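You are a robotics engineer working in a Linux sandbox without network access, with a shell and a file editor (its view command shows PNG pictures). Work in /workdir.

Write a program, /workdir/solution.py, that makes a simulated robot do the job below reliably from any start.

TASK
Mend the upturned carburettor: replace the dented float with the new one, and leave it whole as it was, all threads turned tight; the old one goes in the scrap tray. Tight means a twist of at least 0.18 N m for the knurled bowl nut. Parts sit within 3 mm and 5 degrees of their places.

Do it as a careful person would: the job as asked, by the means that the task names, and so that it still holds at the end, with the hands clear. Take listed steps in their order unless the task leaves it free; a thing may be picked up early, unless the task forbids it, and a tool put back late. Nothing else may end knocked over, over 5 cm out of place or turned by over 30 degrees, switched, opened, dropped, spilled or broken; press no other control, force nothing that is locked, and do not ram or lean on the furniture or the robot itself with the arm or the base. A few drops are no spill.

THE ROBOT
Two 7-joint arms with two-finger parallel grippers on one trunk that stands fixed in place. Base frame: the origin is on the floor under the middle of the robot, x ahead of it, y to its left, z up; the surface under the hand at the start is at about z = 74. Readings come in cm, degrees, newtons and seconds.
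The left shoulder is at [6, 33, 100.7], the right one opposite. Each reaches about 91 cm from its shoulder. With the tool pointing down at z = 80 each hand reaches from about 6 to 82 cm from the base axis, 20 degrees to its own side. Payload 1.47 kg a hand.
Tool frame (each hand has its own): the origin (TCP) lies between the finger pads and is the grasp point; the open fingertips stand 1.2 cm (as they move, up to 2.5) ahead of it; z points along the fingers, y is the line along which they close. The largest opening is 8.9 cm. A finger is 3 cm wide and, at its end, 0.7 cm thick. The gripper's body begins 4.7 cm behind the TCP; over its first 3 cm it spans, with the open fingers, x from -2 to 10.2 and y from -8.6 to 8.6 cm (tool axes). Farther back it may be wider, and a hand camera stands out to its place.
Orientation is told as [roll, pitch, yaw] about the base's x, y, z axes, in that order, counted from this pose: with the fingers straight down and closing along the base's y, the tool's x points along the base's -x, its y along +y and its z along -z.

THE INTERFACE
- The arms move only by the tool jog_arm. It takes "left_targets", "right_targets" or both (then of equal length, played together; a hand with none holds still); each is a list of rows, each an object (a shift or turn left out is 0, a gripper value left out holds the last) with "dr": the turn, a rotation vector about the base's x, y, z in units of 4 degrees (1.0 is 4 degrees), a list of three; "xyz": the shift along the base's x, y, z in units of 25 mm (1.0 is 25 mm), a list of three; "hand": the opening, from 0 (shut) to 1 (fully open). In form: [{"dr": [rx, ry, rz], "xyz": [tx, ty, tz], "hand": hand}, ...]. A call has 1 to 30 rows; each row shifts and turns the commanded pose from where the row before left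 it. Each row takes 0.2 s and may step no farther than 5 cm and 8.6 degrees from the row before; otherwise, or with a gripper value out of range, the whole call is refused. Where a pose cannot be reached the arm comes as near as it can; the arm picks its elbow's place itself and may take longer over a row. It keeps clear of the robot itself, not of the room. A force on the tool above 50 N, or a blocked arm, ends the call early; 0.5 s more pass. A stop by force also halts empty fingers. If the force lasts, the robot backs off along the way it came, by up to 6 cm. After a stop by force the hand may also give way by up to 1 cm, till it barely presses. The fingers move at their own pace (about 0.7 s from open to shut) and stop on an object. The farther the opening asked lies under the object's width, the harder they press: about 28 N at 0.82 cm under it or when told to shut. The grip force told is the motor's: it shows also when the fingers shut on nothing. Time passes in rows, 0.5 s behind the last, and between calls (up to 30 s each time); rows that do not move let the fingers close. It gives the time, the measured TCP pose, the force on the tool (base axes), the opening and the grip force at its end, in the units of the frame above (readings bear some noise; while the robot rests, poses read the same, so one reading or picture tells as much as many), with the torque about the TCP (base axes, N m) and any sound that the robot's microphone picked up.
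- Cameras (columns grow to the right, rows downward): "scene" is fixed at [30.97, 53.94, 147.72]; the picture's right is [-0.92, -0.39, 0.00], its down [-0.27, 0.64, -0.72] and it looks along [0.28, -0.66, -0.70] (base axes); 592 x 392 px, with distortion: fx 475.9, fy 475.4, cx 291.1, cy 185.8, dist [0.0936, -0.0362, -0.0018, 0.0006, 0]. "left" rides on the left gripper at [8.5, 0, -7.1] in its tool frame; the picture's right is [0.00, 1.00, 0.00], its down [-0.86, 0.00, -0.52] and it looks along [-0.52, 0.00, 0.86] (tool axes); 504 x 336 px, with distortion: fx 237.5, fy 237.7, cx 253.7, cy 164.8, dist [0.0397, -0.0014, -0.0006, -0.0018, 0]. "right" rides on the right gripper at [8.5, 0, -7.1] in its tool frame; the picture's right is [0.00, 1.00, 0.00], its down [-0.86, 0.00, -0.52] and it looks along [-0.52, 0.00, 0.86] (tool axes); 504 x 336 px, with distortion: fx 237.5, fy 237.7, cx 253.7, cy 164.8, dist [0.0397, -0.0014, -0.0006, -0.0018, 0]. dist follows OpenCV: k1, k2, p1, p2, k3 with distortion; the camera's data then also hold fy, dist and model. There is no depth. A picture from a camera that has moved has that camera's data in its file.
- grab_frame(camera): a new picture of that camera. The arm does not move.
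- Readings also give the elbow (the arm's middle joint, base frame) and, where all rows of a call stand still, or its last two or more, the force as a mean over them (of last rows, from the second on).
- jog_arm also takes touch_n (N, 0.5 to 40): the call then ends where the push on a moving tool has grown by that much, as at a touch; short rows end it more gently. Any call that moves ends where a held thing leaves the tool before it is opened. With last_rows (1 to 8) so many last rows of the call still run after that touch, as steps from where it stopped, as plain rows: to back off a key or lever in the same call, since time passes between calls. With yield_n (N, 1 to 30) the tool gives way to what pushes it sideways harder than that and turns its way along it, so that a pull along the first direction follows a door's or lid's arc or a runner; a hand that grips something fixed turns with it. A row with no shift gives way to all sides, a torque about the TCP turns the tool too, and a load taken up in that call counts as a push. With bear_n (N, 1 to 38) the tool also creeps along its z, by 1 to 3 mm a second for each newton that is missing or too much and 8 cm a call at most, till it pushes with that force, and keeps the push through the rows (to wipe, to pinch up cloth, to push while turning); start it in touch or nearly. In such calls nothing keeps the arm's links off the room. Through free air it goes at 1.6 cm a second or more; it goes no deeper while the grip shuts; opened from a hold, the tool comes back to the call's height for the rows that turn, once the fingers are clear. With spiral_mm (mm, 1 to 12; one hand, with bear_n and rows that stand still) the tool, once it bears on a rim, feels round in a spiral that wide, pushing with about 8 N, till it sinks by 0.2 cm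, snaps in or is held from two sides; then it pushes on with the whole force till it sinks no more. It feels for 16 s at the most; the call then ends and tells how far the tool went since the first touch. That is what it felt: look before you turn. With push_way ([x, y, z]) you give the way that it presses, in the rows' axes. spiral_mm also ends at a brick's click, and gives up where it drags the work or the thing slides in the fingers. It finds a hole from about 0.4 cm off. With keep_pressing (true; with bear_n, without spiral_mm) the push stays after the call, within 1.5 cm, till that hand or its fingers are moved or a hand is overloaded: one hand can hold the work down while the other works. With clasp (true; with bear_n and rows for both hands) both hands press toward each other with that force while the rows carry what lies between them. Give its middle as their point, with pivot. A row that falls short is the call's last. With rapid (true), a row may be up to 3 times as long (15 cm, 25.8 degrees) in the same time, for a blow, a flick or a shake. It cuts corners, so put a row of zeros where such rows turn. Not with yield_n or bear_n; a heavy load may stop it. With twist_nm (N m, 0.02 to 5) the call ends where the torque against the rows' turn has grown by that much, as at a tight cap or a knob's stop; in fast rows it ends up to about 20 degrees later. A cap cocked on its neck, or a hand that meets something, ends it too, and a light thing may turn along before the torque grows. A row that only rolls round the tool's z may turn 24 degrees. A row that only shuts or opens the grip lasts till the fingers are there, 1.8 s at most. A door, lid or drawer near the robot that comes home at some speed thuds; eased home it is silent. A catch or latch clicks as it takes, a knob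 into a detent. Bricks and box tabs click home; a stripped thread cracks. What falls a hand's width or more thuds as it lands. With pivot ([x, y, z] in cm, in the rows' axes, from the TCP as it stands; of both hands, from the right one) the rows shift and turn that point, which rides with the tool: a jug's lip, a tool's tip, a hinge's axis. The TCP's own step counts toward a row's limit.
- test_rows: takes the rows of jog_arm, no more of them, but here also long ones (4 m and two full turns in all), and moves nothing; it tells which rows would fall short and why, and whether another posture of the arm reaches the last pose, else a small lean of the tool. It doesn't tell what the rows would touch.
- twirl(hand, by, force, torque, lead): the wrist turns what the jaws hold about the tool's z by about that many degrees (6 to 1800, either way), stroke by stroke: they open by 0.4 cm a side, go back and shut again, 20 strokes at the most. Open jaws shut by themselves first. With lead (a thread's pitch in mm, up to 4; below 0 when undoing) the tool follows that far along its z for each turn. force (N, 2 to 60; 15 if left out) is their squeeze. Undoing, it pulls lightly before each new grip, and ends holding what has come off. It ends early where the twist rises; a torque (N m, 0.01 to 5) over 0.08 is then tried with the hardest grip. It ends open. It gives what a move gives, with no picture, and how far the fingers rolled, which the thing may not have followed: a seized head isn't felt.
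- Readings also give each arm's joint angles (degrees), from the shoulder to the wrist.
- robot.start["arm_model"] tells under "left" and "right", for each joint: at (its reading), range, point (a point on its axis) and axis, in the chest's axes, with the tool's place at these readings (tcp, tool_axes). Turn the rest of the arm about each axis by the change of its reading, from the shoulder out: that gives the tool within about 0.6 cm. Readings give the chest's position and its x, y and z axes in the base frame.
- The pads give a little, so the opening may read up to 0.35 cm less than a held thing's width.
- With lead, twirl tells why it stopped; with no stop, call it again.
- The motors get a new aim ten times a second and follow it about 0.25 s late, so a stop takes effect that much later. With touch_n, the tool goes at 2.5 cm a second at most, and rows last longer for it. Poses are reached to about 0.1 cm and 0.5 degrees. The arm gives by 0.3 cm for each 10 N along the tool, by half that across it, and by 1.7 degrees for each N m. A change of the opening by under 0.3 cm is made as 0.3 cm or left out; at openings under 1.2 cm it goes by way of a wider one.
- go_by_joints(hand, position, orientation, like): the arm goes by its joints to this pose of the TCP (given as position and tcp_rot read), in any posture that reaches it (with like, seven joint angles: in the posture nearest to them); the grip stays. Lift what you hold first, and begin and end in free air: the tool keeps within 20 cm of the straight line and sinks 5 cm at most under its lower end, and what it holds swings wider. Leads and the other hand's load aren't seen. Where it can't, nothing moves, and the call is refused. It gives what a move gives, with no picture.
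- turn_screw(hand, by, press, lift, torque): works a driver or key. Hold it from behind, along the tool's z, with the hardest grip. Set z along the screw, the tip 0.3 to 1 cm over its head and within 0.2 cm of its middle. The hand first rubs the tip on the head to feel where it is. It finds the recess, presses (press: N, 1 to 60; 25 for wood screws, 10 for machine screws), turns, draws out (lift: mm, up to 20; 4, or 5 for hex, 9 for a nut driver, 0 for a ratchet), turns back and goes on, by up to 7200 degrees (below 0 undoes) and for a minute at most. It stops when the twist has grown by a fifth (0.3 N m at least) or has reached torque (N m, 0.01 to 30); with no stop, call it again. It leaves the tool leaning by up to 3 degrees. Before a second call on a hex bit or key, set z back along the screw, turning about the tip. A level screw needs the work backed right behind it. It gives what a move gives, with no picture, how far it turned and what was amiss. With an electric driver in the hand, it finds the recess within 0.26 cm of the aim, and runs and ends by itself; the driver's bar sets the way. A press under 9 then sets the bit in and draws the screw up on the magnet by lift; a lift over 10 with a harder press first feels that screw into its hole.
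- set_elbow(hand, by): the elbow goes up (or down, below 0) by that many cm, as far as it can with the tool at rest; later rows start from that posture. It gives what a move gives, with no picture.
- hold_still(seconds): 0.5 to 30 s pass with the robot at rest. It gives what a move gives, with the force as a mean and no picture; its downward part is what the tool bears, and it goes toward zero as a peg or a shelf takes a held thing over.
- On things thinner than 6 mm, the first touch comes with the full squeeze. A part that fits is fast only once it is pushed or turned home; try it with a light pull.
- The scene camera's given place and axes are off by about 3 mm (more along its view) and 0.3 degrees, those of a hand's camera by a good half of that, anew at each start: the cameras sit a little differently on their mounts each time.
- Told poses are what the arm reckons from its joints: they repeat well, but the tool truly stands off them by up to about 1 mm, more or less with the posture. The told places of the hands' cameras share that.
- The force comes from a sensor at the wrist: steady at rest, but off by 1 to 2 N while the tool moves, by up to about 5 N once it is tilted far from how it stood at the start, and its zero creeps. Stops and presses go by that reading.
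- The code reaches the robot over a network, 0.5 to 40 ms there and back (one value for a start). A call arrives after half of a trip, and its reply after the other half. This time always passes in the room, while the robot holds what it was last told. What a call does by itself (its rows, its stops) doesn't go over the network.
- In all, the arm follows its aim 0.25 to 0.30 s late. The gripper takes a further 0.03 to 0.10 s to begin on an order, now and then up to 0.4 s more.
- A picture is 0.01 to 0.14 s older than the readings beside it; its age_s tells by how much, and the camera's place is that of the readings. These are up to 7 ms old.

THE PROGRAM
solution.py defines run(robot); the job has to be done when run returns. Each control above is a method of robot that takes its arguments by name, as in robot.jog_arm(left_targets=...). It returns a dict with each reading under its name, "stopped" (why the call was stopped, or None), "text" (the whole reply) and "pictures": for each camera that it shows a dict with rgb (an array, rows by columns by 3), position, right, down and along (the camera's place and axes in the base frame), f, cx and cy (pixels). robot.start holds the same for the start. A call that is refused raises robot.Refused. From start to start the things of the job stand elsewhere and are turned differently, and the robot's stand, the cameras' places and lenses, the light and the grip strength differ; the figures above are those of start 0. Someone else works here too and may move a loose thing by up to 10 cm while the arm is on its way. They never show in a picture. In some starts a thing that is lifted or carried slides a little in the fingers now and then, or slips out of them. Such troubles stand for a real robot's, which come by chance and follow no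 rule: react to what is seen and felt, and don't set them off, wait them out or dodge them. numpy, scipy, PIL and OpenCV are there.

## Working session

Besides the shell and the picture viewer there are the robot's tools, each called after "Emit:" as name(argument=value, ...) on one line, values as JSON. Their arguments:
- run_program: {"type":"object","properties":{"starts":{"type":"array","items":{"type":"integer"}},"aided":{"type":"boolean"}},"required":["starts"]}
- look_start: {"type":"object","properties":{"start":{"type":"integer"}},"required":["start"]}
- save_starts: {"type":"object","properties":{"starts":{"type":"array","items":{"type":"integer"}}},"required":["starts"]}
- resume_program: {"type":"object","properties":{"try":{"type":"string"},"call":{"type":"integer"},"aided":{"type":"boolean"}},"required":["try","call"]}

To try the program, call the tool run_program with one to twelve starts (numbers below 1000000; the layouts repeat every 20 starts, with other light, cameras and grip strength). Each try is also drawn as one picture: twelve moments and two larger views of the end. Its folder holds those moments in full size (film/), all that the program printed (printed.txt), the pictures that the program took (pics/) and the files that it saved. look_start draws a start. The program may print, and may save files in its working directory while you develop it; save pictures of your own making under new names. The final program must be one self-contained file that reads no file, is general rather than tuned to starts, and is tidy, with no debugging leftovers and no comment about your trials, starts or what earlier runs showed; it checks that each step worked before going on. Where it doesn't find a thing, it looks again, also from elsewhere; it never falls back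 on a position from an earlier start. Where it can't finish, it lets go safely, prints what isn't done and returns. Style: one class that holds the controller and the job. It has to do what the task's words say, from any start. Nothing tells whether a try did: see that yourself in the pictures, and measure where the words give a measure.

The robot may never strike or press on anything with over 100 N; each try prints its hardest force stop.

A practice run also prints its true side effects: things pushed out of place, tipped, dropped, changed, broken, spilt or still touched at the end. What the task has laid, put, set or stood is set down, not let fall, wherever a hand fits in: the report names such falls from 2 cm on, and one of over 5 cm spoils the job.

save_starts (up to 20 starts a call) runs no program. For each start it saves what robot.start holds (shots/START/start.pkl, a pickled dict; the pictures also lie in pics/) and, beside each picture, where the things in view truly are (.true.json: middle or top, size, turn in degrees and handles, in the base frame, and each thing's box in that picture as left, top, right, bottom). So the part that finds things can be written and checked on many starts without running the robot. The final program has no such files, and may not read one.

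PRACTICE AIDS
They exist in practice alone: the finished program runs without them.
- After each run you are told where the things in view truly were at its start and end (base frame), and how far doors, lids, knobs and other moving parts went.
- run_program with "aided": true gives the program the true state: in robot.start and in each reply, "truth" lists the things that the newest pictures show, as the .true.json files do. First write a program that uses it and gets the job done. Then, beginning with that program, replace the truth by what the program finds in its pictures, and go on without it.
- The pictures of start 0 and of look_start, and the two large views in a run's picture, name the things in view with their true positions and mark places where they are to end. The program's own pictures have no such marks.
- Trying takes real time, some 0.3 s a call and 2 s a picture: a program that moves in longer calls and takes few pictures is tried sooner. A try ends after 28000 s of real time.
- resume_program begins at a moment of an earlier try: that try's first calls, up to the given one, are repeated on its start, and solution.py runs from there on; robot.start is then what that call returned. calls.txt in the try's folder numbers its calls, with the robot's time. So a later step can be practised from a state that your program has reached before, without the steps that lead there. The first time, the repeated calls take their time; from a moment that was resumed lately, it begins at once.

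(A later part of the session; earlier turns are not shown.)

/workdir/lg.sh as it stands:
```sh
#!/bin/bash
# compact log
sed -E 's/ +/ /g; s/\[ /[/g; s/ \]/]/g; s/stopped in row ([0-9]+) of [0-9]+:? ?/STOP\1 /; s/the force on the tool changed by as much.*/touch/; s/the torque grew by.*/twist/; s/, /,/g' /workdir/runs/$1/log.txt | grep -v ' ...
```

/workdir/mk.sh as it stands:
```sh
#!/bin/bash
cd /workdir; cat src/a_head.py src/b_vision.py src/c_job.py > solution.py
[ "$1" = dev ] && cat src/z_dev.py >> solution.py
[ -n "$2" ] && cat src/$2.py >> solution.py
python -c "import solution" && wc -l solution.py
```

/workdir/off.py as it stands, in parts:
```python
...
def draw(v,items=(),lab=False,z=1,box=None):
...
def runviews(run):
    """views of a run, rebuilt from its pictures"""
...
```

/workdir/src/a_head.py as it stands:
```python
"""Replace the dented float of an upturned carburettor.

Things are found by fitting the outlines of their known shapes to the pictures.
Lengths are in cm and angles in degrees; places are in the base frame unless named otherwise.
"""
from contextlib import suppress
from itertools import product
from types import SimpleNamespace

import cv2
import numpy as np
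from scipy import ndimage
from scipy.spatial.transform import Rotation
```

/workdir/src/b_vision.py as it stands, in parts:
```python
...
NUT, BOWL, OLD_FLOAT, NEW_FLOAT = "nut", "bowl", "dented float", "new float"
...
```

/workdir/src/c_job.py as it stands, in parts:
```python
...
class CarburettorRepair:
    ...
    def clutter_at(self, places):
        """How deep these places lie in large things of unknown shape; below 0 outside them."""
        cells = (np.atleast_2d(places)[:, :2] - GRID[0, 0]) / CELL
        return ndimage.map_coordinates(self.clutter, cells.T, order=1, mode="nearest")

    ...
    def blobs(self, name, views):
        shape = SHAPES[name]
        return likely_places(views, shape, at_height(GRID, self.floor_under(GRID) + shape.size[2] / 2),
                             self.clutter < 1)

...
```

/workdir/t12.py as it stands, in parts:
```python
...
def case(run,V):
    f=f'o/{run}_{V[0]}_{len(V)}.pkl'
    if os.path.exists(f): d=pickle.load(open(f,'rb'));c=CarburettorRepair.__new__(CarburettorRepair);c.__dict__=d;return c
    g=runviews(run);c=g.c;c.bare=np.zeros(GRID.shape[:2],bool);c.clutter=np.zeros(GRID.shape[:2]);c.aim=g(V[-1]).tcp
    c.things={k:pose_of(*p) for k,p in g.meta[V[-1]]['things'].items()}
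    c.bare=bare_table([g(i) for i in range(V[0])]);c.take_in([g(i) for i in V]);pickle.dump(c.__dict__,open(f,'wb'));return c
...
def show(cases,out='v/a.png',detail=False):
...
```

Emit:
run_program(starts=[61,62,63,64,65,66,67,68,69,70,71,72], aided=true)

```text
start 61: the program ran to its end; ended at 558 s after 289 calls; force stops 0; side effects: carb bowl on the floor; picture: runs/022_start61/film.png
truly, at the start (base frame, cm): upturned carburettor middle [60.9, -11.8, 82.2], turned -76.0 degrees; new float middle [64.5, 0.5, 76.9], turned -16.0 degrees; float bowl middle [60.9, -11.8, 85.8], turned -76.0 degrees; knurled bowl nut middle [60.9, -11.8, 88.3], turned -76.0 degrees; scrap tray top [59.4, 10.8, 76.2], turned -86.0 degrees; scrap tray middle [59.4, 10.8, 77.1], turned -86.0 degrees; carburettor board middle [61.1, -5.9, 74.9], turned -86.0 degrees
truly, at the end (base frame, cm): upturned carburettor middle [60.9, -11.8, 82.2], turned -76.0 degrees; new float middle [64.5, 0.5, 76.9], turned -16.0 degrees; knurled bowl nut middle [45.1, -11.6, 74.7], turned 171.0 degrees; dented float middle [60.9, -11.8, 85.5], turned -76.0 degrees; scrap tray top [59.4, 11.0, 76.2], turned -87.0 degrees
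OK find the things
OK take the nut off
Trying to take the bowl off: test drop
Trying to take the bowl off: the left hand was stopped or fell short
Trying to take the bowl off: the bowl is nowhere to be seen
OK take the hands away
Not done: take the bowl off; put the dented float in the scrap tray; fit the new float; fit the bowl; screw the nut on tight; see that the dented float is still in the tray

start 62: the program ran to its end; ended at 651 s after 387 calls; force stops 0; side effects: none; picture: runs/022_start62/film.png
truly, at the start (base frame, cm): upturned carburettor middle [57.5, 2.3, 82.2], turned -97.0 degrees; new float middle [62.9, -14.0, 76.9], turned 42.0 degrees; float bowl middle [57.5, 2.3, 85.8], turned -97.0 degrees; knurled bowl nut middle [57.5, 2.3, 88.3], turned -97.0 degrees; scrap tray top [59.7, 16.8, 76.2], turned -94.0 degrees; carburettor board middle [59.1, 0.0, 74.9], turned -94.0 degrees; scrap tray middle [59.7, 16.8, 77.1], turned -94.0 degrees
truly, at the end (base frame, cm): upturned carburettor middle [57.5, 2.3, 82.2], turned -97.0 degrees; new float middle [57.6, 2.3, 85.5], turned 143.0 degrees; float bowl middle [57.5, 2.3, 85.8], turned -101.0 degrees; knurled bowl nut middle [53.8, 10.1, 77.0], turned 5.0 degrees; dented float middle [59.9, 16.9, 77.3], turned -67.0 degrees; scrap tray top [59.7, 16.9, 76.2], turned -95.0 degrees
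OK find the things
OK take the nut off
OK take the bowl off
Trying to put the dented float in the scrap tray: test drop
Trying to put the dented float in the scrap tray: the dented float is no longer where it was seen
Trying to put the dented float in the scrap tray: the dented float is no longer where it was seen
Trying to put the dented float in the scrap tray: the dented float is no longer where it was seen
OK put the dented float in the scrap tray
Trying to fit the new float: test drop
OK fit the new float
OK fit the bowl
Trying to screw the nut on tight: test drop
Trying to screw the nut on tight: there is no room or reach to handle the nut
Trying to screw the nut on tight: there is no room or reach to handle the nut
Trying to screw the nut on tight: there is no room or reach to handle the nut
Trying to screw the nut on tight: there is no room or reach to handle the nut
Trying to screw the nut on tight: there is no room or reach to handle the nut
Trying to screw the nut on tight: there is no room or reach to handle the nut
OK take the hands away
Not done: screw the nut on tight; see that the dented float is still in the tray

start 63: the program ran to its end; ended at 408 s after 221 calls; force stops 0; side effects: carb float on the floor; picture: runs/022_start63/film.png
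truly, at the start (base frame, cm): upturned carburettor middle [60.6, -3.6, 82.2], turned -94.0 degrees; new float middle [72.1, -23.3, 76.9], turned -70.0 degrees; float bowl middle [60.6, -3.6, 85.8], turned -94.0 degrees; knurled bowl nut middle [60.6, -3.6, 88.3], turned -94.0 degrees; scrap tray top [57.8, 14.6, 76.2], turned -82.0 degrees; carburettor board middle [60.6, -2.0, 74.9], turned -82.0 degrees; scrap tray middle [57.8, 14.6, 77.1], turned -82.0 degrees
truly, at the end (base frame, cm): upturned carburettor middle [60.6, -3.6, 82.2], turned -94.0 degrees; float bowl middle [45.6, -14.5, 75.8], turned -97.0 degrees; knurled bowl nut middle [44.5, -4.4, 74.7], turned 155.0 degrees; dented float middle [57.9, 14.6, 77.3], turned -99.0 degrees; scrap tray top [57.8, 14.6, 76.2], turned -82.0 degrees
OK find the things
OK take the nut off
OK take the bowl off
OK put the dented float in the scrap tray
Trying to fit the new float: test drop
Trying to fit the new float: the new float is nowhere to be seen
OK take the hands away
Not done: fit the new float; fit the bowl; screw the nut on tight; see that the dented float is still in the tray

start 64: the program ran to its end; ended at 940 s after 535 calls; force stops 0; side effects: none; picture: runs/022_start64/film.png
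truly, at the start (base frame, cm): upturned carburettor middle [52.9, -6.6, 82.2], turned -88.0 degrees; new float middle [51.1, -29.6, 76.0], turned 41.0 degrees; float bowl middle [52.9, -6.6, 85.8], turned -88.0 degrees; knurled bowl nut middle [52.9, -6.6, 88.3], turned -88.0 degrees; scrap tray top [53.1, 12.7, 76.2], turned -90.0 degrees; scrap tray middle [53.1, 12.7, 77.1], turned -90.0 degrees; carburettor board middle [53.5, -4.1, 74.9], turned -90.0 degrees
truly, at the end (base frame, cm): upturned carburettor middle [53.0, -6.5, 82.2], turned -88.0 degrees; new float middle [53.0, -6.5, 85.5], turned -130.0 degrees; float bowl middle [53.0, -6.5, 85.8], turned -82.0 degrees; knurled bowl nut middle [53.0, -6.5, 88.3], turned -30.0 degrees; dented float middle [53.2, 12.8, 77.3], turned -113.0 degrees; scrap tray top [53.1, 12.8, 76.2], turned -90.0 degrees; scrap tray middle [53.1, 12.8, 77.1], turned -90.0 degrees
OK find the things
OK take the nut off
Trying to take the bowl off: test drop
OK take the bowl off
Trying to put the dented float in the scrap tray: test drop
Trying to put the dented float in the scrap tray: the dented float slipped out of the fingers
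OK put the dented float in the scrap tray
Trying to fit the new float: test drop
OK fit the new float
Trying to fit the bowl: test drop
OK fit the bowl
Trying to screw the nut on tight: test drop
Trying to screw the nut on tight: the nut slipped out of the fingers
OK screw the nut on tight
OK see that the dented float is still in the tray
OK take the hands away
The carburettor is mended.

start 65: the program ran to its end; ended at 396 s after 201 calls; force stops 0; side effects: none; picture: runs/022_start65/film.png
truly, at the start (base frame, cm): upturned carburettor middle [53.1, 0.8, 82.2], turned -108.0 degrees; new float middle [55.5, -19.0, 76.1], turned -75.0 degrees; float bowl middle [53.1, 0.8, 85.8], turned -108.0 degrees; knurled bowl nut middle [53.1, 0.8, 88.3], turned -108.0 degrees; scrap tray top [54.6, 23.2, 76.2], turned -93.0 degrees; carburettor board middle [54.1, 6.4, 74.9], turned -93.0 degrees; scrap tray middle [54.6, 23.2, 77.1], turned -93.0 degrees
truly, at the end (base frame, cm): upturned carburettor middle [53.0, 0.7, 82.2], turned -108.0 degrees; new float middle [55.5, -19.0, 76.1], turned -72.0 degrees; float bowl middle [67.2, 12.8, 75.8], turned 138.0 degrees; knurled bowl nut middle [37.5, 3.0, 74.7], turned -47.0 degrees; dented float middle [53.0, 0.7, 85.5], turned -108.0 degrees; scrap tray top [54.5, 23.2, 76.2], turned -93.0 degrees; scrap tray middle [54.5, 23.2, 77.1], turned -93.0 degrees; yellow duster middle [60.9, -49.3, 76.2], its own corners [[66.8, -47.0, 74.5], [71.5, -53.4, 75.7], [55.9, -43.4, 78.3], [60.4, -40.3, 74.1]], 20% lying open
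OK find the things
Trying to take the nut off: the nut slipped out of the fingers
OK take the nut off
Trying to take the bowl off: test drop
Trying to take the bowl off: the bowl is nowhere to be seen
OK take the hands away
Not done: take the bowl off; put the dented float in the scrap tray; fit the new float; fit the bowl; screw the nut on tight; see that the dented float is still in the tray

start 66: the program ran to its end; ended at 556 s after 305 calls; force stops 0; side effects: none; picture: runs/022_start66/film.png
truly, at the start (base frame, cm): upturned carburettor middle [49.9, -2.7, 82.2], turned -100.0 degrees; new float middle [52.6, -23.4, 76.9], turned -156.0 degrees; float bowl middle [49.9, -2.7, 85.8], turned -100.0 degrees; knurled bowl nut middle [49.9, -2.7, 88.3], turned -100.0 degrees; scrap tray top [54.4, 16.6, 76.2], turned -102.0 degrees; scrap tray middle [54.4, 16.6, 77.1], turned -102.0 degrees; carburettor board middle [51.5, 0.1, 74.9], turned -102.0 degrees
truly, at the end (base frame, cm): upturned carburettor middle [49.9, -2.7, 82.2], turned -100.0 degrees; float bowl middle [49.8, -2.7, 87.0], turned -31.0 degrees; knurled bowl nut middle [34.9, 0.5, 74.7], turned 135.0 degrees; dented float middle [54.4, 16.6, 77.3], turned -100.0 degrees; scrap tray top [54.4, 16.7, 76.2], turned -102.0 degrees; scrap tray middle [54.4, 16.7, 77.1], turned -102.0 degrees
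OK find the things
OK take the nut off
OK take the bowl off
OK put the dented float in the scrap tray
Trying to fit the new float: test drop
OK fit the new float
Trying to fit the bowl: test drop
Trying to fit the bowl: the bowl is nowhere to be seen
OK take the hands away
Not done: fit the bowl; screw the nut on tight; see that the dented float is still in the tray

start 67: the program ran to its end; ended at 571 s after 314 calls; force stops 0; side effects: none; picture: runs/022_start67/film.png
truly, at the start (base frame, cm): upturned carburettor middle [57.5, 0.0, 82.2], turned -81.0 degrees; new float middle [59.2, -15.1, 76.9], turned -90.0 degrees; float bowl middle [57.5, 0.0, 85.8], turned -81.0 degrees; knurled bowl nut middle [57.5, 0.0, 88.3], turned -81.0 degrees; scrap tray top [55.9, 20.2, 76.2], turned -90.0 degrees; carburettor board middle [56.3, 3.4, 74.9], turned -90.0 degrees; scrap tray middle [55.9, 20.2, 77.1], turned -90.0 degrees
truly, at the end (base frame, cm): upturned carburettor middle [57.5, 0.0, 82.2], turned -81.0 degrees; float bowl middle [57.5, 0.0, 85.8], turned -90.0 degrees; knurled bowl nut middle [58.6, -7.7, 76.5], turned 38.0 degrees; scrap tray middle [55.9, 20.2, 77.1], turned -90.0 degrees
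OK find the things
OK take the nut off
Trying to take the bowl off: test drop
OK take the bowl off
OK put the dented float in the scrap tray
OK fit the new float
OK fit the bowl
Trying to screw the nut on tight: test drop
Trying to screw the nut on tight: the fingers met something on the way to the nut
Trying to screw the nut on tight: there is no room or reach to handle the nut
Trying to screw the nut on tight: there is no room or reach to handle the nut
Trying to screw the nut on tight: there is no room or reach to handle the nut
Trying to screw the nut on tight: the fingers met something on the way to the nut
Trying to screw the nut on tight: there is no room or reach to handle the nut
OK take the hands away
Not done: screw the nut on tight; see that the dented float is still in the tray

start 68: the program ran to its end; ended at 578 s after 329 calls; force stops 0; side effects: none; picture: runs/022_start68/film.png
truly, at the start (base frame, cm): upturned carburettor middle [62.5, 1.0, 82.2], turned -98.0 degrees; new float middle [70.7, -24.9, 76.1], turned 61.0 degrees; float bowl middle [62.5, 1.0, 85.8], turned -98.0 degrees; knurled bowl nut middle [62.5, 1.0, 88.3], turned -98.0 degrees; scrap tray top [61.6, 17.3, 76.2], turned -95.0 degrees; scrap tray middle [61.6, 17.3, 77.1], turned -95.0 degrees; carburettor board middle [60.7, 0.5, 74.9], turned -95.0 degrees
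truly, at the end (base frame, cm): upturned carburettor middle [62.5, 1.0, 82.2], turned -98.0 degrees; float bowl middle [62.5, 1.0, 85.8], turned -98.0 degrees; knurled bowl nut middle [64.8, 10.3, 77.1], turned -2.0 degrees; dented float middle [61.7, 17.3, 77.3], turned -105.0 degrees; scrap tray top [61.6, 17.3, 76.2], turned -95.0 degrees
OK find the things
OK take the nut off
Trying to take the bowl off: test drop
OK take the bowl off
OK put the dented float in the scrap tray
Trying to fit the new float: test drop
OK fit the new float
OK fit the bowl
Trying to screw the nut on tight: test drop
Trying to screw the nut on tight: there is no room or reach to handle the nut
Trying to screw the nut on tight: there is no room or reach to handle the nut
Trying to screw the nut on tight: there is no room or reach to handle the nut
Trying to screw the nut on tight: there is no room or reach to handle the nut
Trying to screw the nut on tight: there is no room or reach to handle the nut
Trying to screw the nut on tight: there is no room or reach to handle the nut
OK take the hands away
Not done: screw the nut on tight; see that the dented float is still in the tray

start 69: the program ran to its end; ended at 671 s after 371 calls; force stops 0; side effects: none; picture: runs/022_start69/film.png
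truly, at the start (base frame, cm): upturned carburettor middle [62.2, 5.0, 82.2], turned -98.0 degrees; new float middle [66.0, -21.3, 76.9], turned -56.0 degrees; float bowl middle [62.2, 5.0, 85.8], turned -98.0 degrees; knurled bowl nut middle [62.2, 5.0, 88.3], turned -98.0 degrees; scrap tray top [62.8, 19.3, 76.2], turned -97.0 degrees; scrap tray middle [62.8, 19.3, 77.1], turned -97.0 degrees; carburettor board middle [61.4, 2.6, 74.9], turned -97.0 degrees
truly, at the end (base frame, cm): upturned carburettor middle [62.2, 4.9, 82.2], turned -98.0 degrees; float bowl middle [62.3, 4.9, 85.8], turned -96.0 degrees; knurled bowl nut middle [62.2, 4.9, 88.3], turned 32.0 degrees; dented float middle [63.0, 19.2, 77.3], turned -109.0 degrees; scrap tray top [62.9, 19.3, 76.2], turned -97.0 degrees
OK find the things
OK take the nut off
Trying to take the bowl off: test drop
OK take the bowl off
OK put the dented float in the scrap tray
OK fit the new float
OK fit the bowl
Trying to screw the nut on tight: test drop
OK screw the nut on tight
OK see that the dented float is still in the tray
OK take the hands away
The carburettor is mended.

start 70: the program ran to its end; ended at 634 s after 343 calls; force stops 0; side effects: none; picture: runs/022_start70/film.png
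truly, at the start (base frame, cm): upturned carburettor middle [58.0, -3.2, 82.2], turned -80.0 degrees; new float middle [62.5, -25.8, 76.1], turned 4.0 degrees; float bowl middle [58.0, -3.2, 85.8], turned -80.0 degrees; knurled bowl nut middle [58.0, -3.2, 88.3], turned -80.0 degrees; scrap tray top [57.6, 16.8, 76.2], turned -95.0 degrees; scrap tray middle [57.6, 16.8, 77.1], turned -95.0 degrees; carburettor board middle [56.6, 0.1, 74.9], turned -95.0 degrees
truly, at the end (base frame, cm): upturned carburettor middle [58.1, -3.2, 82.2], turned -80.0 degrees; float bowl middle [58.1, -3.1, 85.8], turned -76.0 degrees; knurled bowl nut middle [58.1, -3.2, 88.3], turned 38.0 degrees; dented float middle [57.8, 16.9, 77.3], turned -105.0 degrees; scrap tray top [57.7, 16.9, 76.2], turned -95.0 degrees; yellow duster middle [60.9, -54.3, 76.2], its own corners [[66.8, -52.0, 74.5], [71.5, -58.4, 75.7], [55.9, -48.4, 78.3], [60.4, -45.3, 74.1]], 20% lying open; scrap tray middle [57.7, 16.9, 77.1], turned -95.0 degrees
OK find the things
OK take the nut off
OK take the bowl off
Trying to put the dented float in the scrap tray: test drop
OK put the dented float in the scrap tray
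OK fit the new float
OK fit the bowl
Trying to screw the nut on tight: test drop
OK screw the nut on tight
OK see that the dented float is still in the tray
OK take the hands away
The carburettor is mended.

start 71: the program ran to its end; ended at 363 s after 200 calls; force stops 0; side effects: carb float old was dropped, not set down; picture: runs/022_start71/film.png
truly, at the start (base frame, cm): upturned carburettor middle [52.7, -7.3, 82.2], turned -97.0 degrees; new float middle [66.0, -24.2, 76.1], turned -148.0 degrees; float bowl middle [52.7, -7.3, 85.8], turned -97.0 degrees; knurled bowl nut middle [52.7, -7.3, 88.3], turned -97.0 degrees; scrap tray top [57.6, 8.5, 76.2], turned 88.0 degrees; scrap tray middle [57.6, 8.5, 77.1], turned 88.0 degrees; carburettor board middle [54.9, -0.2, 74.9], turned -90.0 degrees
truly, at the end (base frame, cm): upturned carburettor middle [52.7, -7.3, 82.2], turned -97.0 degrees; new float middle [66.0, -24.2, 76.1], turned -148.0 degrees; float bowl middle [38.4, 2.5, 75.8], turned -99.0 degrees; knurled bowl nut middle [38.5, -7.5, 74.7], turned 148.0 degrees; dented float middle [42.5, -7.4, 76.1], turned -178.0 degrees; scrap tray top [57.6, 8.5, 76.2], turned 88.0 degrees; yellow duster middle [60.9, -54.3, 76.2], its own corners [[66.8, -52.0, 74.5], [71.5, -58.4, 75.7], [55.9, -48.5, 78.3], [60.4, -45.3, 74.1]], 20% lying open
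OK find the things
OK take the nut off
OK take the bowl off
Trying to put the dented float in the scrap tray: test drop
Trying to put the dented float in the scrap tray: there is no room or reach to handle the dented float
Trying to put the dented float in the scrap tray: there is no room or reach to handle the dented float
Trying to put the dented float in the scrap tray: there is no room or reach to handle the dented float
Trying to put the dented float in the scrap tray: there is no room or reach to handle the dented float
Trying to put the dented float in the scrap tray: there is no room or reach to handle the dented float
Trying to put the dented float in the scrap tray: there is no room or reach to handle the dented float
OK take the hands away
Not done: put the dented float in the scrap tray; fit the new float; fit the bowl; screw the nut on tight; see that the dented float is still in the tray

start 72: the program ran to its end; ended at 302 s after 160 calls; force stops 0; side effects: carb nut on the floor; picture: runs/022_start72/film.png
truly, at the start (base frame, cm): upturned carburettor middle [54.3, -12.6, 82.2], turned -82.0 degrees; new float middle [60.2, -25.4, 76.9], turned -86.0 degrees; float bowl middle [54.3, -12.6, 85.8], turned -82.0 degrees; knurled bowl nut middle [54.3, -12.6, 88.3], turned -82.0 degrees; scrap tray top [54.3, 9.6, 76.2], turned -86.0 degrees; scrap tray middle [54.3, 9.6, 77.1], turned -86.0 degrees; carburettor board middle [56.0, -7.1, 74.9], turned -86.0 degrees
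truly, at the end (base frame, cm): upturned carburettor middle [54.3, -12.6, 82.2], turned -82.0 degrees; new float middle [60.2, -25.4, 76.9], turned -86.0 degrees; float bowl middle [54.4, -12.6, 85.8], turned -82.0 degrees; scrap tray top [54.3, 9.6, 76.2], turned -86.0 degrees
OK find the things
Trying to take the nut off: the nut slipped out of the fingers
Trying to take the nut off: the nut is nowhere to be seen
OK take the hands away
Not done: take the nut off; take the bowl off; put the dented float in the scrap tray; fit the new float; fit the bowl; screw the nut on tight; see that the dented float is still in the tray
```

```bash
cd /workdir; ./mk.sh; for r in 022_start72 022_start65; do n=$(./lg.sh $r | grep -n "slipped" | head -1 | cut -d: -f1); echo == $r; ./lg.sh $r | sed -n "$((n-10)),$((n+0))p" | cut -c1-230; ./lg.sh $r | grep "LOC nut\|END knur" | cut -c1-120; done; ls runs/022_start72/film; ./lg.sh 022_start64 | grep -B4 slipped | grep "J " | cut -c1-200
```

```text
1145 solution.py
== 022_start72
 J 124.1/349 r 1 [54.37 -12.63 91.11 0.1 0. -37.1] F [0.1,0.0,0.2] M 0.0 w 3.64 0.1 j [1,15,23,110,-7,57,-115] e 128 
 J 127.3/354 r 13 [54.38 -12.63 91.22 0.2 0.3 -277.2] F [-0.3,-0.7,0.2] M -0.02 w 3.64 0.1 j [24,14,-2,109,0,58,120] e 128 
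 J 128.4/358 r 1 [54.37 -12.6 91.21 0.3 0.4 -277.2] F [-0.9,-0.1,0.5] M -0.01 w 2.52 25.0 j [24,14,-1,109,0,58,120] e 128 
 J 131.6/371 r 13 [54.38 -12.63 91.32 0.3 0.1 -37.1] F [0.0,-0.1,-0.2] M 0.0 w 2.52 25.0 j [1,14,23,110,-6,57,-116] e 128 
 J 133.9/378 r 9 {'touch_n': 3} [54.37 -12.6 92.28 0.3 0.1 -37.3] F [0.0,-0.2,-0.5] M 0.0 w 2.52 25.5 j [1,14,23,109,-6,59,-116] e 128 
 J 135.8/383 r 7 {'touch_n': 7} [54.38 -12.64 94.7 0.3 0. -37.3] F [0.0,-0.4,-0.5] M -0.01 w 2.52 25.2 j [1,12,24,106,-5,62,-116] e 128 
 > park 
 > set_down [15] 
 < first_feasible [39.94 -12.96 77.18 0. 0.1 -29.53]
 J 137.4/387 r 5 [39.91 -13.01 94.72 0.4 0.4 -29.7] F [0.1,0.0,0.1] M 0.0 w 1.55 0.0 j [4,-15,25,134,8,59,-126] e 130 stopped in row 5 (right hand): the held thing left the tool; the commanded pose is now the measured one ['heard:
 !! set_down RuntimeError('the nut slipped out of the fingers')
 LOC nut <[54.34 -12.66 88.3] ax[0. 0. 1.] m0.79 s1.62> tilt 0 err [0.04 -0.06 0.] true tilt 0 stand <[54.37 -12.62 76.6
END knurled bowl nut [97.3,-65.2,0.7] -51.0 0
== 022_start65
 J 111.0/342 r 13 [52.99 0.68 91.04 0.2 0.2 -264.6] F [0.0,-0.1,-0.2] M 0.01 w 3.64 0.0 j [38,24,-3,95,1,62,119] e 125 
 J 112.1/344 r 1 [52.98 0.73 91.08 -0.3 0. -264.5] F [0.7,0.6,0.2] M 0.01 w 2.52 24.9 j [38,23,-3,96,1,61,119] e 126 
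 J 115.3/357 r 13 [52.97 0.79 91.21 0.2 0.2 -24.] F [2.5,3.3,-0.1] M -0.01 w 2.52 25.6 j [8,27,33,95,-16,63,-110] e 125 
 J 116.7/363 r 9 {'touch_n': 3} [52.98 0.79 91.21 0.2 0.2 -23.9] F [0.6,1.0,0.0] M 0.03 w 2.52 24.9 j [8,27,33,95,-16,63,-110] e 125 stopped in row 5 (right hand): touch
 J 117.7/365 r 1 [52.99 0.74 91.19 0.2 0.2 -24.4] F [0.3,-0.1,-0.2] M 0.01 w 3.64 0.1 j [8,27,33,95,-16,63,-110] e 125 
 J 120.8/370 r 13 [52.89 0.72 91.27 -0.1 0.1 -264.6] F [0.2,0.4,0.1] M 0.0 w 3.64 0.1 j [39,23,-3,96,1,61,120] e 126 
 J 121.8/373 r 1 [52.98 0.74 91.17 -0.1 0.1 -264.3] F [0.8,0.1,0.0] M 0.02 w 2.52 25.2 j [38,23,-3,95,1,61,119] e 125 
 J 125.0/386 r 13 [52.95 0.75 91.4 -0.1 0.3 -24.4] F [1.0,0.6,-0.5] M 0.02 w 2.52 24.8 j [8,27,33,94,-16,64,-110] e 125 
 J 127.4/392 r 9 {'touch_n': 3} [52.97 0.74 92.26 0. 0.2 -24.3] F [0.1,0.1,-0.8] M 0.01 w 2.52 24.8 j [8,26,33,94,-16,65,-110] e 125 
 J 128.8/396 r 7 {'touch_n': 7} [52.92 0.73 94. 0. 0.2 -24.3] F [-0.1,-0.1,0.5] M 0.01 w 1.56 0.0 j [8,26,34,92,-15,67,-110] e 125 stopped in row 6 (right hand): the held thing left the tool; the commanded pose is now the measured
 !! pick_up RuntimeError('the nut slipped out of the fingers')
 LOC nut <[53.05 0.78 88.3] ax[0. 0. 1.] m0.73 s1.47> tilt 0 err [-0.05 -0.02 0.] true tilt 0 stand <[52.99 0.77 76.6] a
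 LOC nut <[51.66 -0.44 88.59] ax[-0.78 -0.62 0.01] m0.70 s1.48> tilt 90 err [-0.04 0.06 -0.31] true tilt 90 stand <[52.9
END knurled bowl nut [37.5,3.0,74.7] -47.0 0
00_0s.png
01_31s.png
02_49s.png
03_74s.png
04_92s.png
05_118s.png
06_146s.png
07_176s.png
08_196s.png
09_242s.png
10_281s.png
11_302s.png
 J 271.0/681 r 5 [70.38 -4.93 91.92 0.1 -9.1 -21.5] F [-0.5,0.1,0.1] M 0.0 w 3.55 0.0 j [1,57,53,56,-51,80,-115] e 114 stopped in row 5 (right hand): the held thing left the tool; the commanded pose i
 J 725.2/1623 r 8 {'touch_n': 5} [37.04 -6.65 76.92 -0.1 -0.2 -19.6] F [-0.1,-0.4,-0.1] M -0.01 w 4.12 0.1 j [7,13,32,142,-15,28,-109] e 128 
 J 726.4/1626 r 1 [37.07 -6.58 76.95 0. -0.2 -19.6] F [-0.4,0.6,0.2] M -0.01 w 2.55 26.3 j [7,13,32,142,-15,28,-109] e 128 
 J 728.9/1635 r 9 {'touch_n': 7} [37.08 -6.62 80.35 0. -0.2 -19.6] F [-0.6,0.2,-0.3] M -0.01 w 1.52 0.2 j [4,6,35,142,-7,33,-115] e 129 stopped in row 9 (right hand): the held thing left the tool; the
```

```bash
cd /workdir; for r in 62 65 66 67 68 71 61; do echo == $r; sed -E 's/ +/ /g; s/\[ /[/g' runs/022_start$r/log.txt | awk '/DROP/{d=1;c=0} /PIC/{p=$2} d&&/DROP|< find_part|LOC [nbd]|< first_f|!! (appr|first|pick)|fell short|STOP|out of reach/{ if(c++<7) print p, substr($0,1,128)}' | tail -9; done
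```

```text
== 62
54  < find_part <[53.24 6.65 78.8 ] ax[0. 0. 1.] m0.78 s2.17>
59  < find_part <[44. 13.02 75.8 ] ax[0. 0. 1.] m0.70 s1.42>
66  DROP nut 1.4 127
66  !! pick_up RuntimeError('test drop')
70  < find_part None
73  < find_part <[53.66 9.96 77.21] ax[0.37 0.85 -0.37] m0.59 s1.21>
73  LOC nut <[53.66 9.96 77.21] ax[0.37 0.85 -0.37] m0.59 s1.21> tilt 112 err [-0.14 -0.14 0.21] true tilt 50 stand <[57.41 2.34 76
73  !! first_feasible RuntimeError('there is no room or reach to handle the nut')
73  !! approach RuntimeError('there is no room or reach to handle the nut')
== 65
13  DROP bowl 2.6 63
13  !! pick_up RuntimeError('test drop')
15  < find_part None
18  < find_part None
20  < find_part None
22  < find_part None
27  < find_part None
== 66
32  < find_part <[36.91 10.57 75.8 ] ax[0. 0. 1.] m0.68 s1.50>
32  LOC bowl <[36.91 10.57 75.8 ] ax[0. 0. 1.] m0.68 s1.50> tilt 0 err [0.11 -0.13 -0. ] true tilt 0 stand <[49.96 -2.86 76.6 ] ax[
33  DROP bowl 0.3 142
33  !! pick_up RuntimeError('test drop')
37  < find_part None
40  < find_part None
42  < find_part None
44  < find_part None
49  < find_part None
== 67
11  < find_part <[63.05 -2.52 79.5 ] ax[0. 0. 1.] m0.74 s1.95>
11  < first_feasible [39.56 -10.53 76.95 0. -0.1 -206.11]
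36  DROP nut 0.4 288
36  !! pick_up RuntimeError('test drop')
40  < find_part None
43  < find_part <[58.53 -7.69 76.5 ] ax[0. 0. 1.] m0.70 s1.24>
43  LOC nut <[58.53 -7.69 76.5 ] ax[0. 0. 1.] m0.70 s1.24> tilt 0 err [-0.07 0.01 -0. ] true tilt 0 stand <[57.43 -0.03 76.6 ] ax[0
43  < first_feasible [58.6 -8.08 78.68 0. 0. -259.27]
44  < find_part <[58.58 -7.68 76.5 ] ax[0. 0. 1.] m0.76 s1.67>
== 68
35  < find_part <[59.48 -34.88 75.1 ] ax[0. 0. 1.] m0.91 s1.71>
35  LOC new float <[59.48 -34.88 75.1 ] ax[0. 0. 1.] m0.91 s1.71> tilt 0 err [-0.02 0.02 -0. ] true tilt 180 stand <[62.54 1.04 76.
48  DROP nut 3.0 63
48  !! pick_up RuntimeError('test drop')
52  < find_part <[64.74 10.51 77.07] ax[-0.14 -0.94 0.31] m0.73 s1.63>
54  < find_part <[64.7 10.44 77.05] ax[-0.05 -0.92 0.4 ] m0.82 s1.71>
54  LOC nut <[64.7 10.44 77.05] ax[-0.05 -0.92 0.4 ] m0.82 s1.71> tilt 66 err [-0.1 0.14 -0.05] true tilt 68 stand <[62.5 1.11 76.6
54  !! first_feasible RuntimeError('there is no room or reach to handle the nut')
54  !! approach RuntimeError('there is no room or reach to handle the nut')
== 71
13  DROP dented float 3.8 161
13  !! pick_up RuntimeError('test drop')
17  < find_part <[42.59 -7.4 76.14] ax[-0. -1. -0.08] m0.45 s1.11>
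19  < find_part <[42.65 -7.43 76.1 ] ax[-0.04 -1. -0.01] m0.49 s0.97>
19  LOC dented float <[42.65 -7.43 76.1 ] ax[-0.04 -1. -0.01] m0.49 s0.97> tilt 91 err [0.15 -0.03 0. ] true tilt 90 stand <[52.85 
19  !! first_feasible RuntimeError('there is no room or reach to handle the dented float')
19  !! approach RuntimeError('there is no room or reach to handle the dented float')
== 61
8  DROP bowl 6.9 106
8  !! pick_up RuntimeError('test drop')
10  < find_part None
13  < find_part None
15  < find_part None
17  < find_part None
22  < find_part None
```

```bash
cd /workdir; ./lg.sh 022_start67 | grep -B2 "pick_up.*fingers met" | cut -c1-200; ./lg.sh 022_start61 | grep "out of reach" | cut -c1-300; ./lg.sh 022_start62 | grep -B4 "approach.*no longer" | grep -v "^ J" | cut -c1-160;  ./lg.sh 022_start62 | grep "LOC dent" | cut -c1-150; python -c "
from t12 import *
for r in '022_start65','022_start66':
    g=runviews(r);print([(i,*np.round(m['readings'][m['camera']+'_position'][:2]).astype(int).tolist()) for i,m in enumerate(g.meta) if m['camera']!='scene' and i>(13 if '65' in r else 33)][::2])
"
```

```text
 < approach [58.6 -8.08 78.68 0. 0. -259.27]
 J 442.1/966 r 8 {'touch_n': 5} [58.67 -8.06 79.21 0. -0.1 -259.4] F [0.2,-0.5,0.8] M 0.0 w 4.08 0.0 j [15,34,12,100,-9,46,110] e 122 stopped in row 8 (right hand): touch
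 !! pick_up RuntimeError('the fingers met something on the way to the nut')
--
 < approach [58.7 -8.13 78.68 0. 0. 97.27]
 J 541.8/1166 l 8 {'touch_n': 5} [58.76 -8.23 79.23 0. 0.2 97.3] F [-0.5,0.3,1.1] M 0.0 w 4.08 0.1 j [28,52,16,70,-14,60,-38] e 115 stopped in row 8 (left hand): touch
 !! pick_up RuntimeError('the fingers met something on the way to the nut')
 J 345.0/851 l 12 [23.88 -27.99 94.64 0. 0.1 95.3] F [-0.5,-0.4,0.2] M 0.0 w 8.88 0.0 j [42,45,52,71,-35,80,6] e 119 ['left hand out of reach,approached as far as the arm can: row 4 (row 4: the arm would meet the other arm; short by 0.0 cm and 18.0 degrees)']
 > approach dented float 
 < first_feasible [58.42 9.75 80.03 0. -27. 269.83]
 !! approach RuntimeError('the dented float is no longer where it was seen')
--
 > approach dented float 
 < first_feasible [58.4 9.6 80.16 0. -18. 271.43]
 !! approach RuntimeError('the dented float is no longer where it was seen')
--
 > approach dented float 
 < first_feasible [58.43 9.58 80.16 0. -18. 268.91]
 !! approach RuntimeError('the dented float is no longer where it was seen')
 LOC dented float <[57.35 2.27 85.5] ax[0. 0. 1.] m0.57 s1.16> tilt 0 err [-0.05 -0.03 -0.] true tilt 0 stand <[57.41 2.23 76.6] ax[0. 0. 1.] m0.74 s1
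 LOC dented float <[58.42 9. 78.55] ax[0. 0.47 0.88] m0.46 s1.15> tilt 28 err [-0.08 -0. -0.15] true tilt 17 stand <[57.43 2.18 76.6] ax[0. 0. 1.] m0.
 LOC dented float <[58.41 9.08 78.59] ax[-0.01 0.57 0.82] m0.47 s1.14> tilt 35 err [-0.09 0.08 -0.11] true tilt 17 stand <[57.43 2.18 76.6] ax[0. 0. 1
 LOC dented float <[58.42 9.07 78.58] ax[0.01 0.53 0.85] m0.48 s1.16> tilt 32 err [-0.08 0.07 -0.12] true tilt 17 stand <[57.43 2.18 76.6] ax[0. 0. 1.
 LOC dented float <[58.42 9.1 78.59] ax[0.02 0.53 0.85] m0.46 s1.14> tilt 32 err [-0.08 0.1 -0.11] true tilt 17 stand <[57.43 2.18 76.6] ax[0. 0. 1.] 
 LOC dented float <[42.52 -8.04 75.1] ax[0. 0. 1.] m0.69 s1.36> tilt 0 err [-0.08 -0.04 0.] true tilt 0 stand <[57.43 2.18 76.6] ax[0. 0. 1.] m0.59 s1
 LOC dented float <[59.8 16.82 77.3] ax[0. 0. 1.] m0.84 s1.69> tilt 0 err [-0.1 0.02 0.] true tilt 0 stand <[57.43 2.18 76.6] ax[0. 0. 1.] m0.59 s1.36
[(14, 54, 3), (17, 74, -42), (19, 74, -33), (21, 53, 1), (23, 45, -8), (26, 64, 69), (28, 74, -33), (30, 48, -38), (33, 75, -33), (35, 75, 33), (37, 62, -12), (40, 74, -43), (42, 55, 12), (45, 73, 47), (47, 73, 20), (49, 45, 38), (52, 53, 0), (54, 72, -14)]
[(34, 50, -3), (36, 50, -3), (39, 71, -18), (41, 72, 50), (43, 50, -3), (45, 45, -8), (48, 42, 62), (50, 71, -18), (52, 48, -38), (55, 50, 0), (57, 70, 9), (59, 62, -12), (62, 26, 47), (64, 72, 51), (66, 55, 12), (69, 24, -51), (71, 45, 38), (74, 71, 39), (76, 72, -18)]
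```

```bash
cd /workdir; python -c "
from t12 import *
show([('022_start65',[14,15],BOWL),('022_start65',[42,43],BOWL),('022_start66',[36,37],BOWL)],detail=1)
c=case('022_start65',[42,43]);print(c.blobs(BOWL,c.views),c.clutter_at(np.array([67.2,12.8,75])))
a=cv2.imread('v/a.png');m=np.dstack([c.bare*0,c.bare*200,(c.clutter>1)*255]).astype(np.uint8)[::-1,::-1]
b=np.hstack([cv2.resize(x,(400,267)) for x in (draw(c.views[0]),draw(c.views[1]),m)]);cv2.imwrite('v/a.png',np.vstack([a[300:],b]))
"
```

```text
    up [67.13 12.95 75.8 ] 0.39 0.85 -> (array([67.13, 12.95, 75.8 ]), 0, np.float64(0.39), np.float64(0.85))
    up [53.    0.82 86.48] 0.20 0.47 -> (array([53.  ,  0.82, 86.48]), 0, np.float64(0.2), np.float64(0.47))
    up [56.07  3.54 76.91] 0.13 0.43 -> None
022_start65 [14, 15] bowl ([67.2, 12.8, 75.8], 0) None
    up [67.34 12.78 75.61] 0.31 0.70 -> (array([66.39, 13.  , 76.82]), 99, np.float64(0.41), np.float64(0.85))
    up [53.34  4.75 80.31] 0.27 0.60 -> None
    up [53.61  0.98 86.  ] 0.11 0.34 -> None
022_start65 [42, 43] bowl ([67.2, 12.8, 75.8], 0) None
    up [49.89 -2.9  86.82] 0.39 1.03 -> (array([49.89, -2.9 , 86.82]), 0, np.float64(0.39), np.float64(1.03))
    up [75.96  3.26 76.29] 0.16 0.22 -> None
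022_start66 [36, 37] bowl ([49.8, -2.7, 87.0], 17) None
[[ 67.5  13.   75.8]
 [ 54.    3.5  79.5]
 [ 47.  -61.   75.8]
 [ 71.5  61.   75.8]] [-3.5]
```

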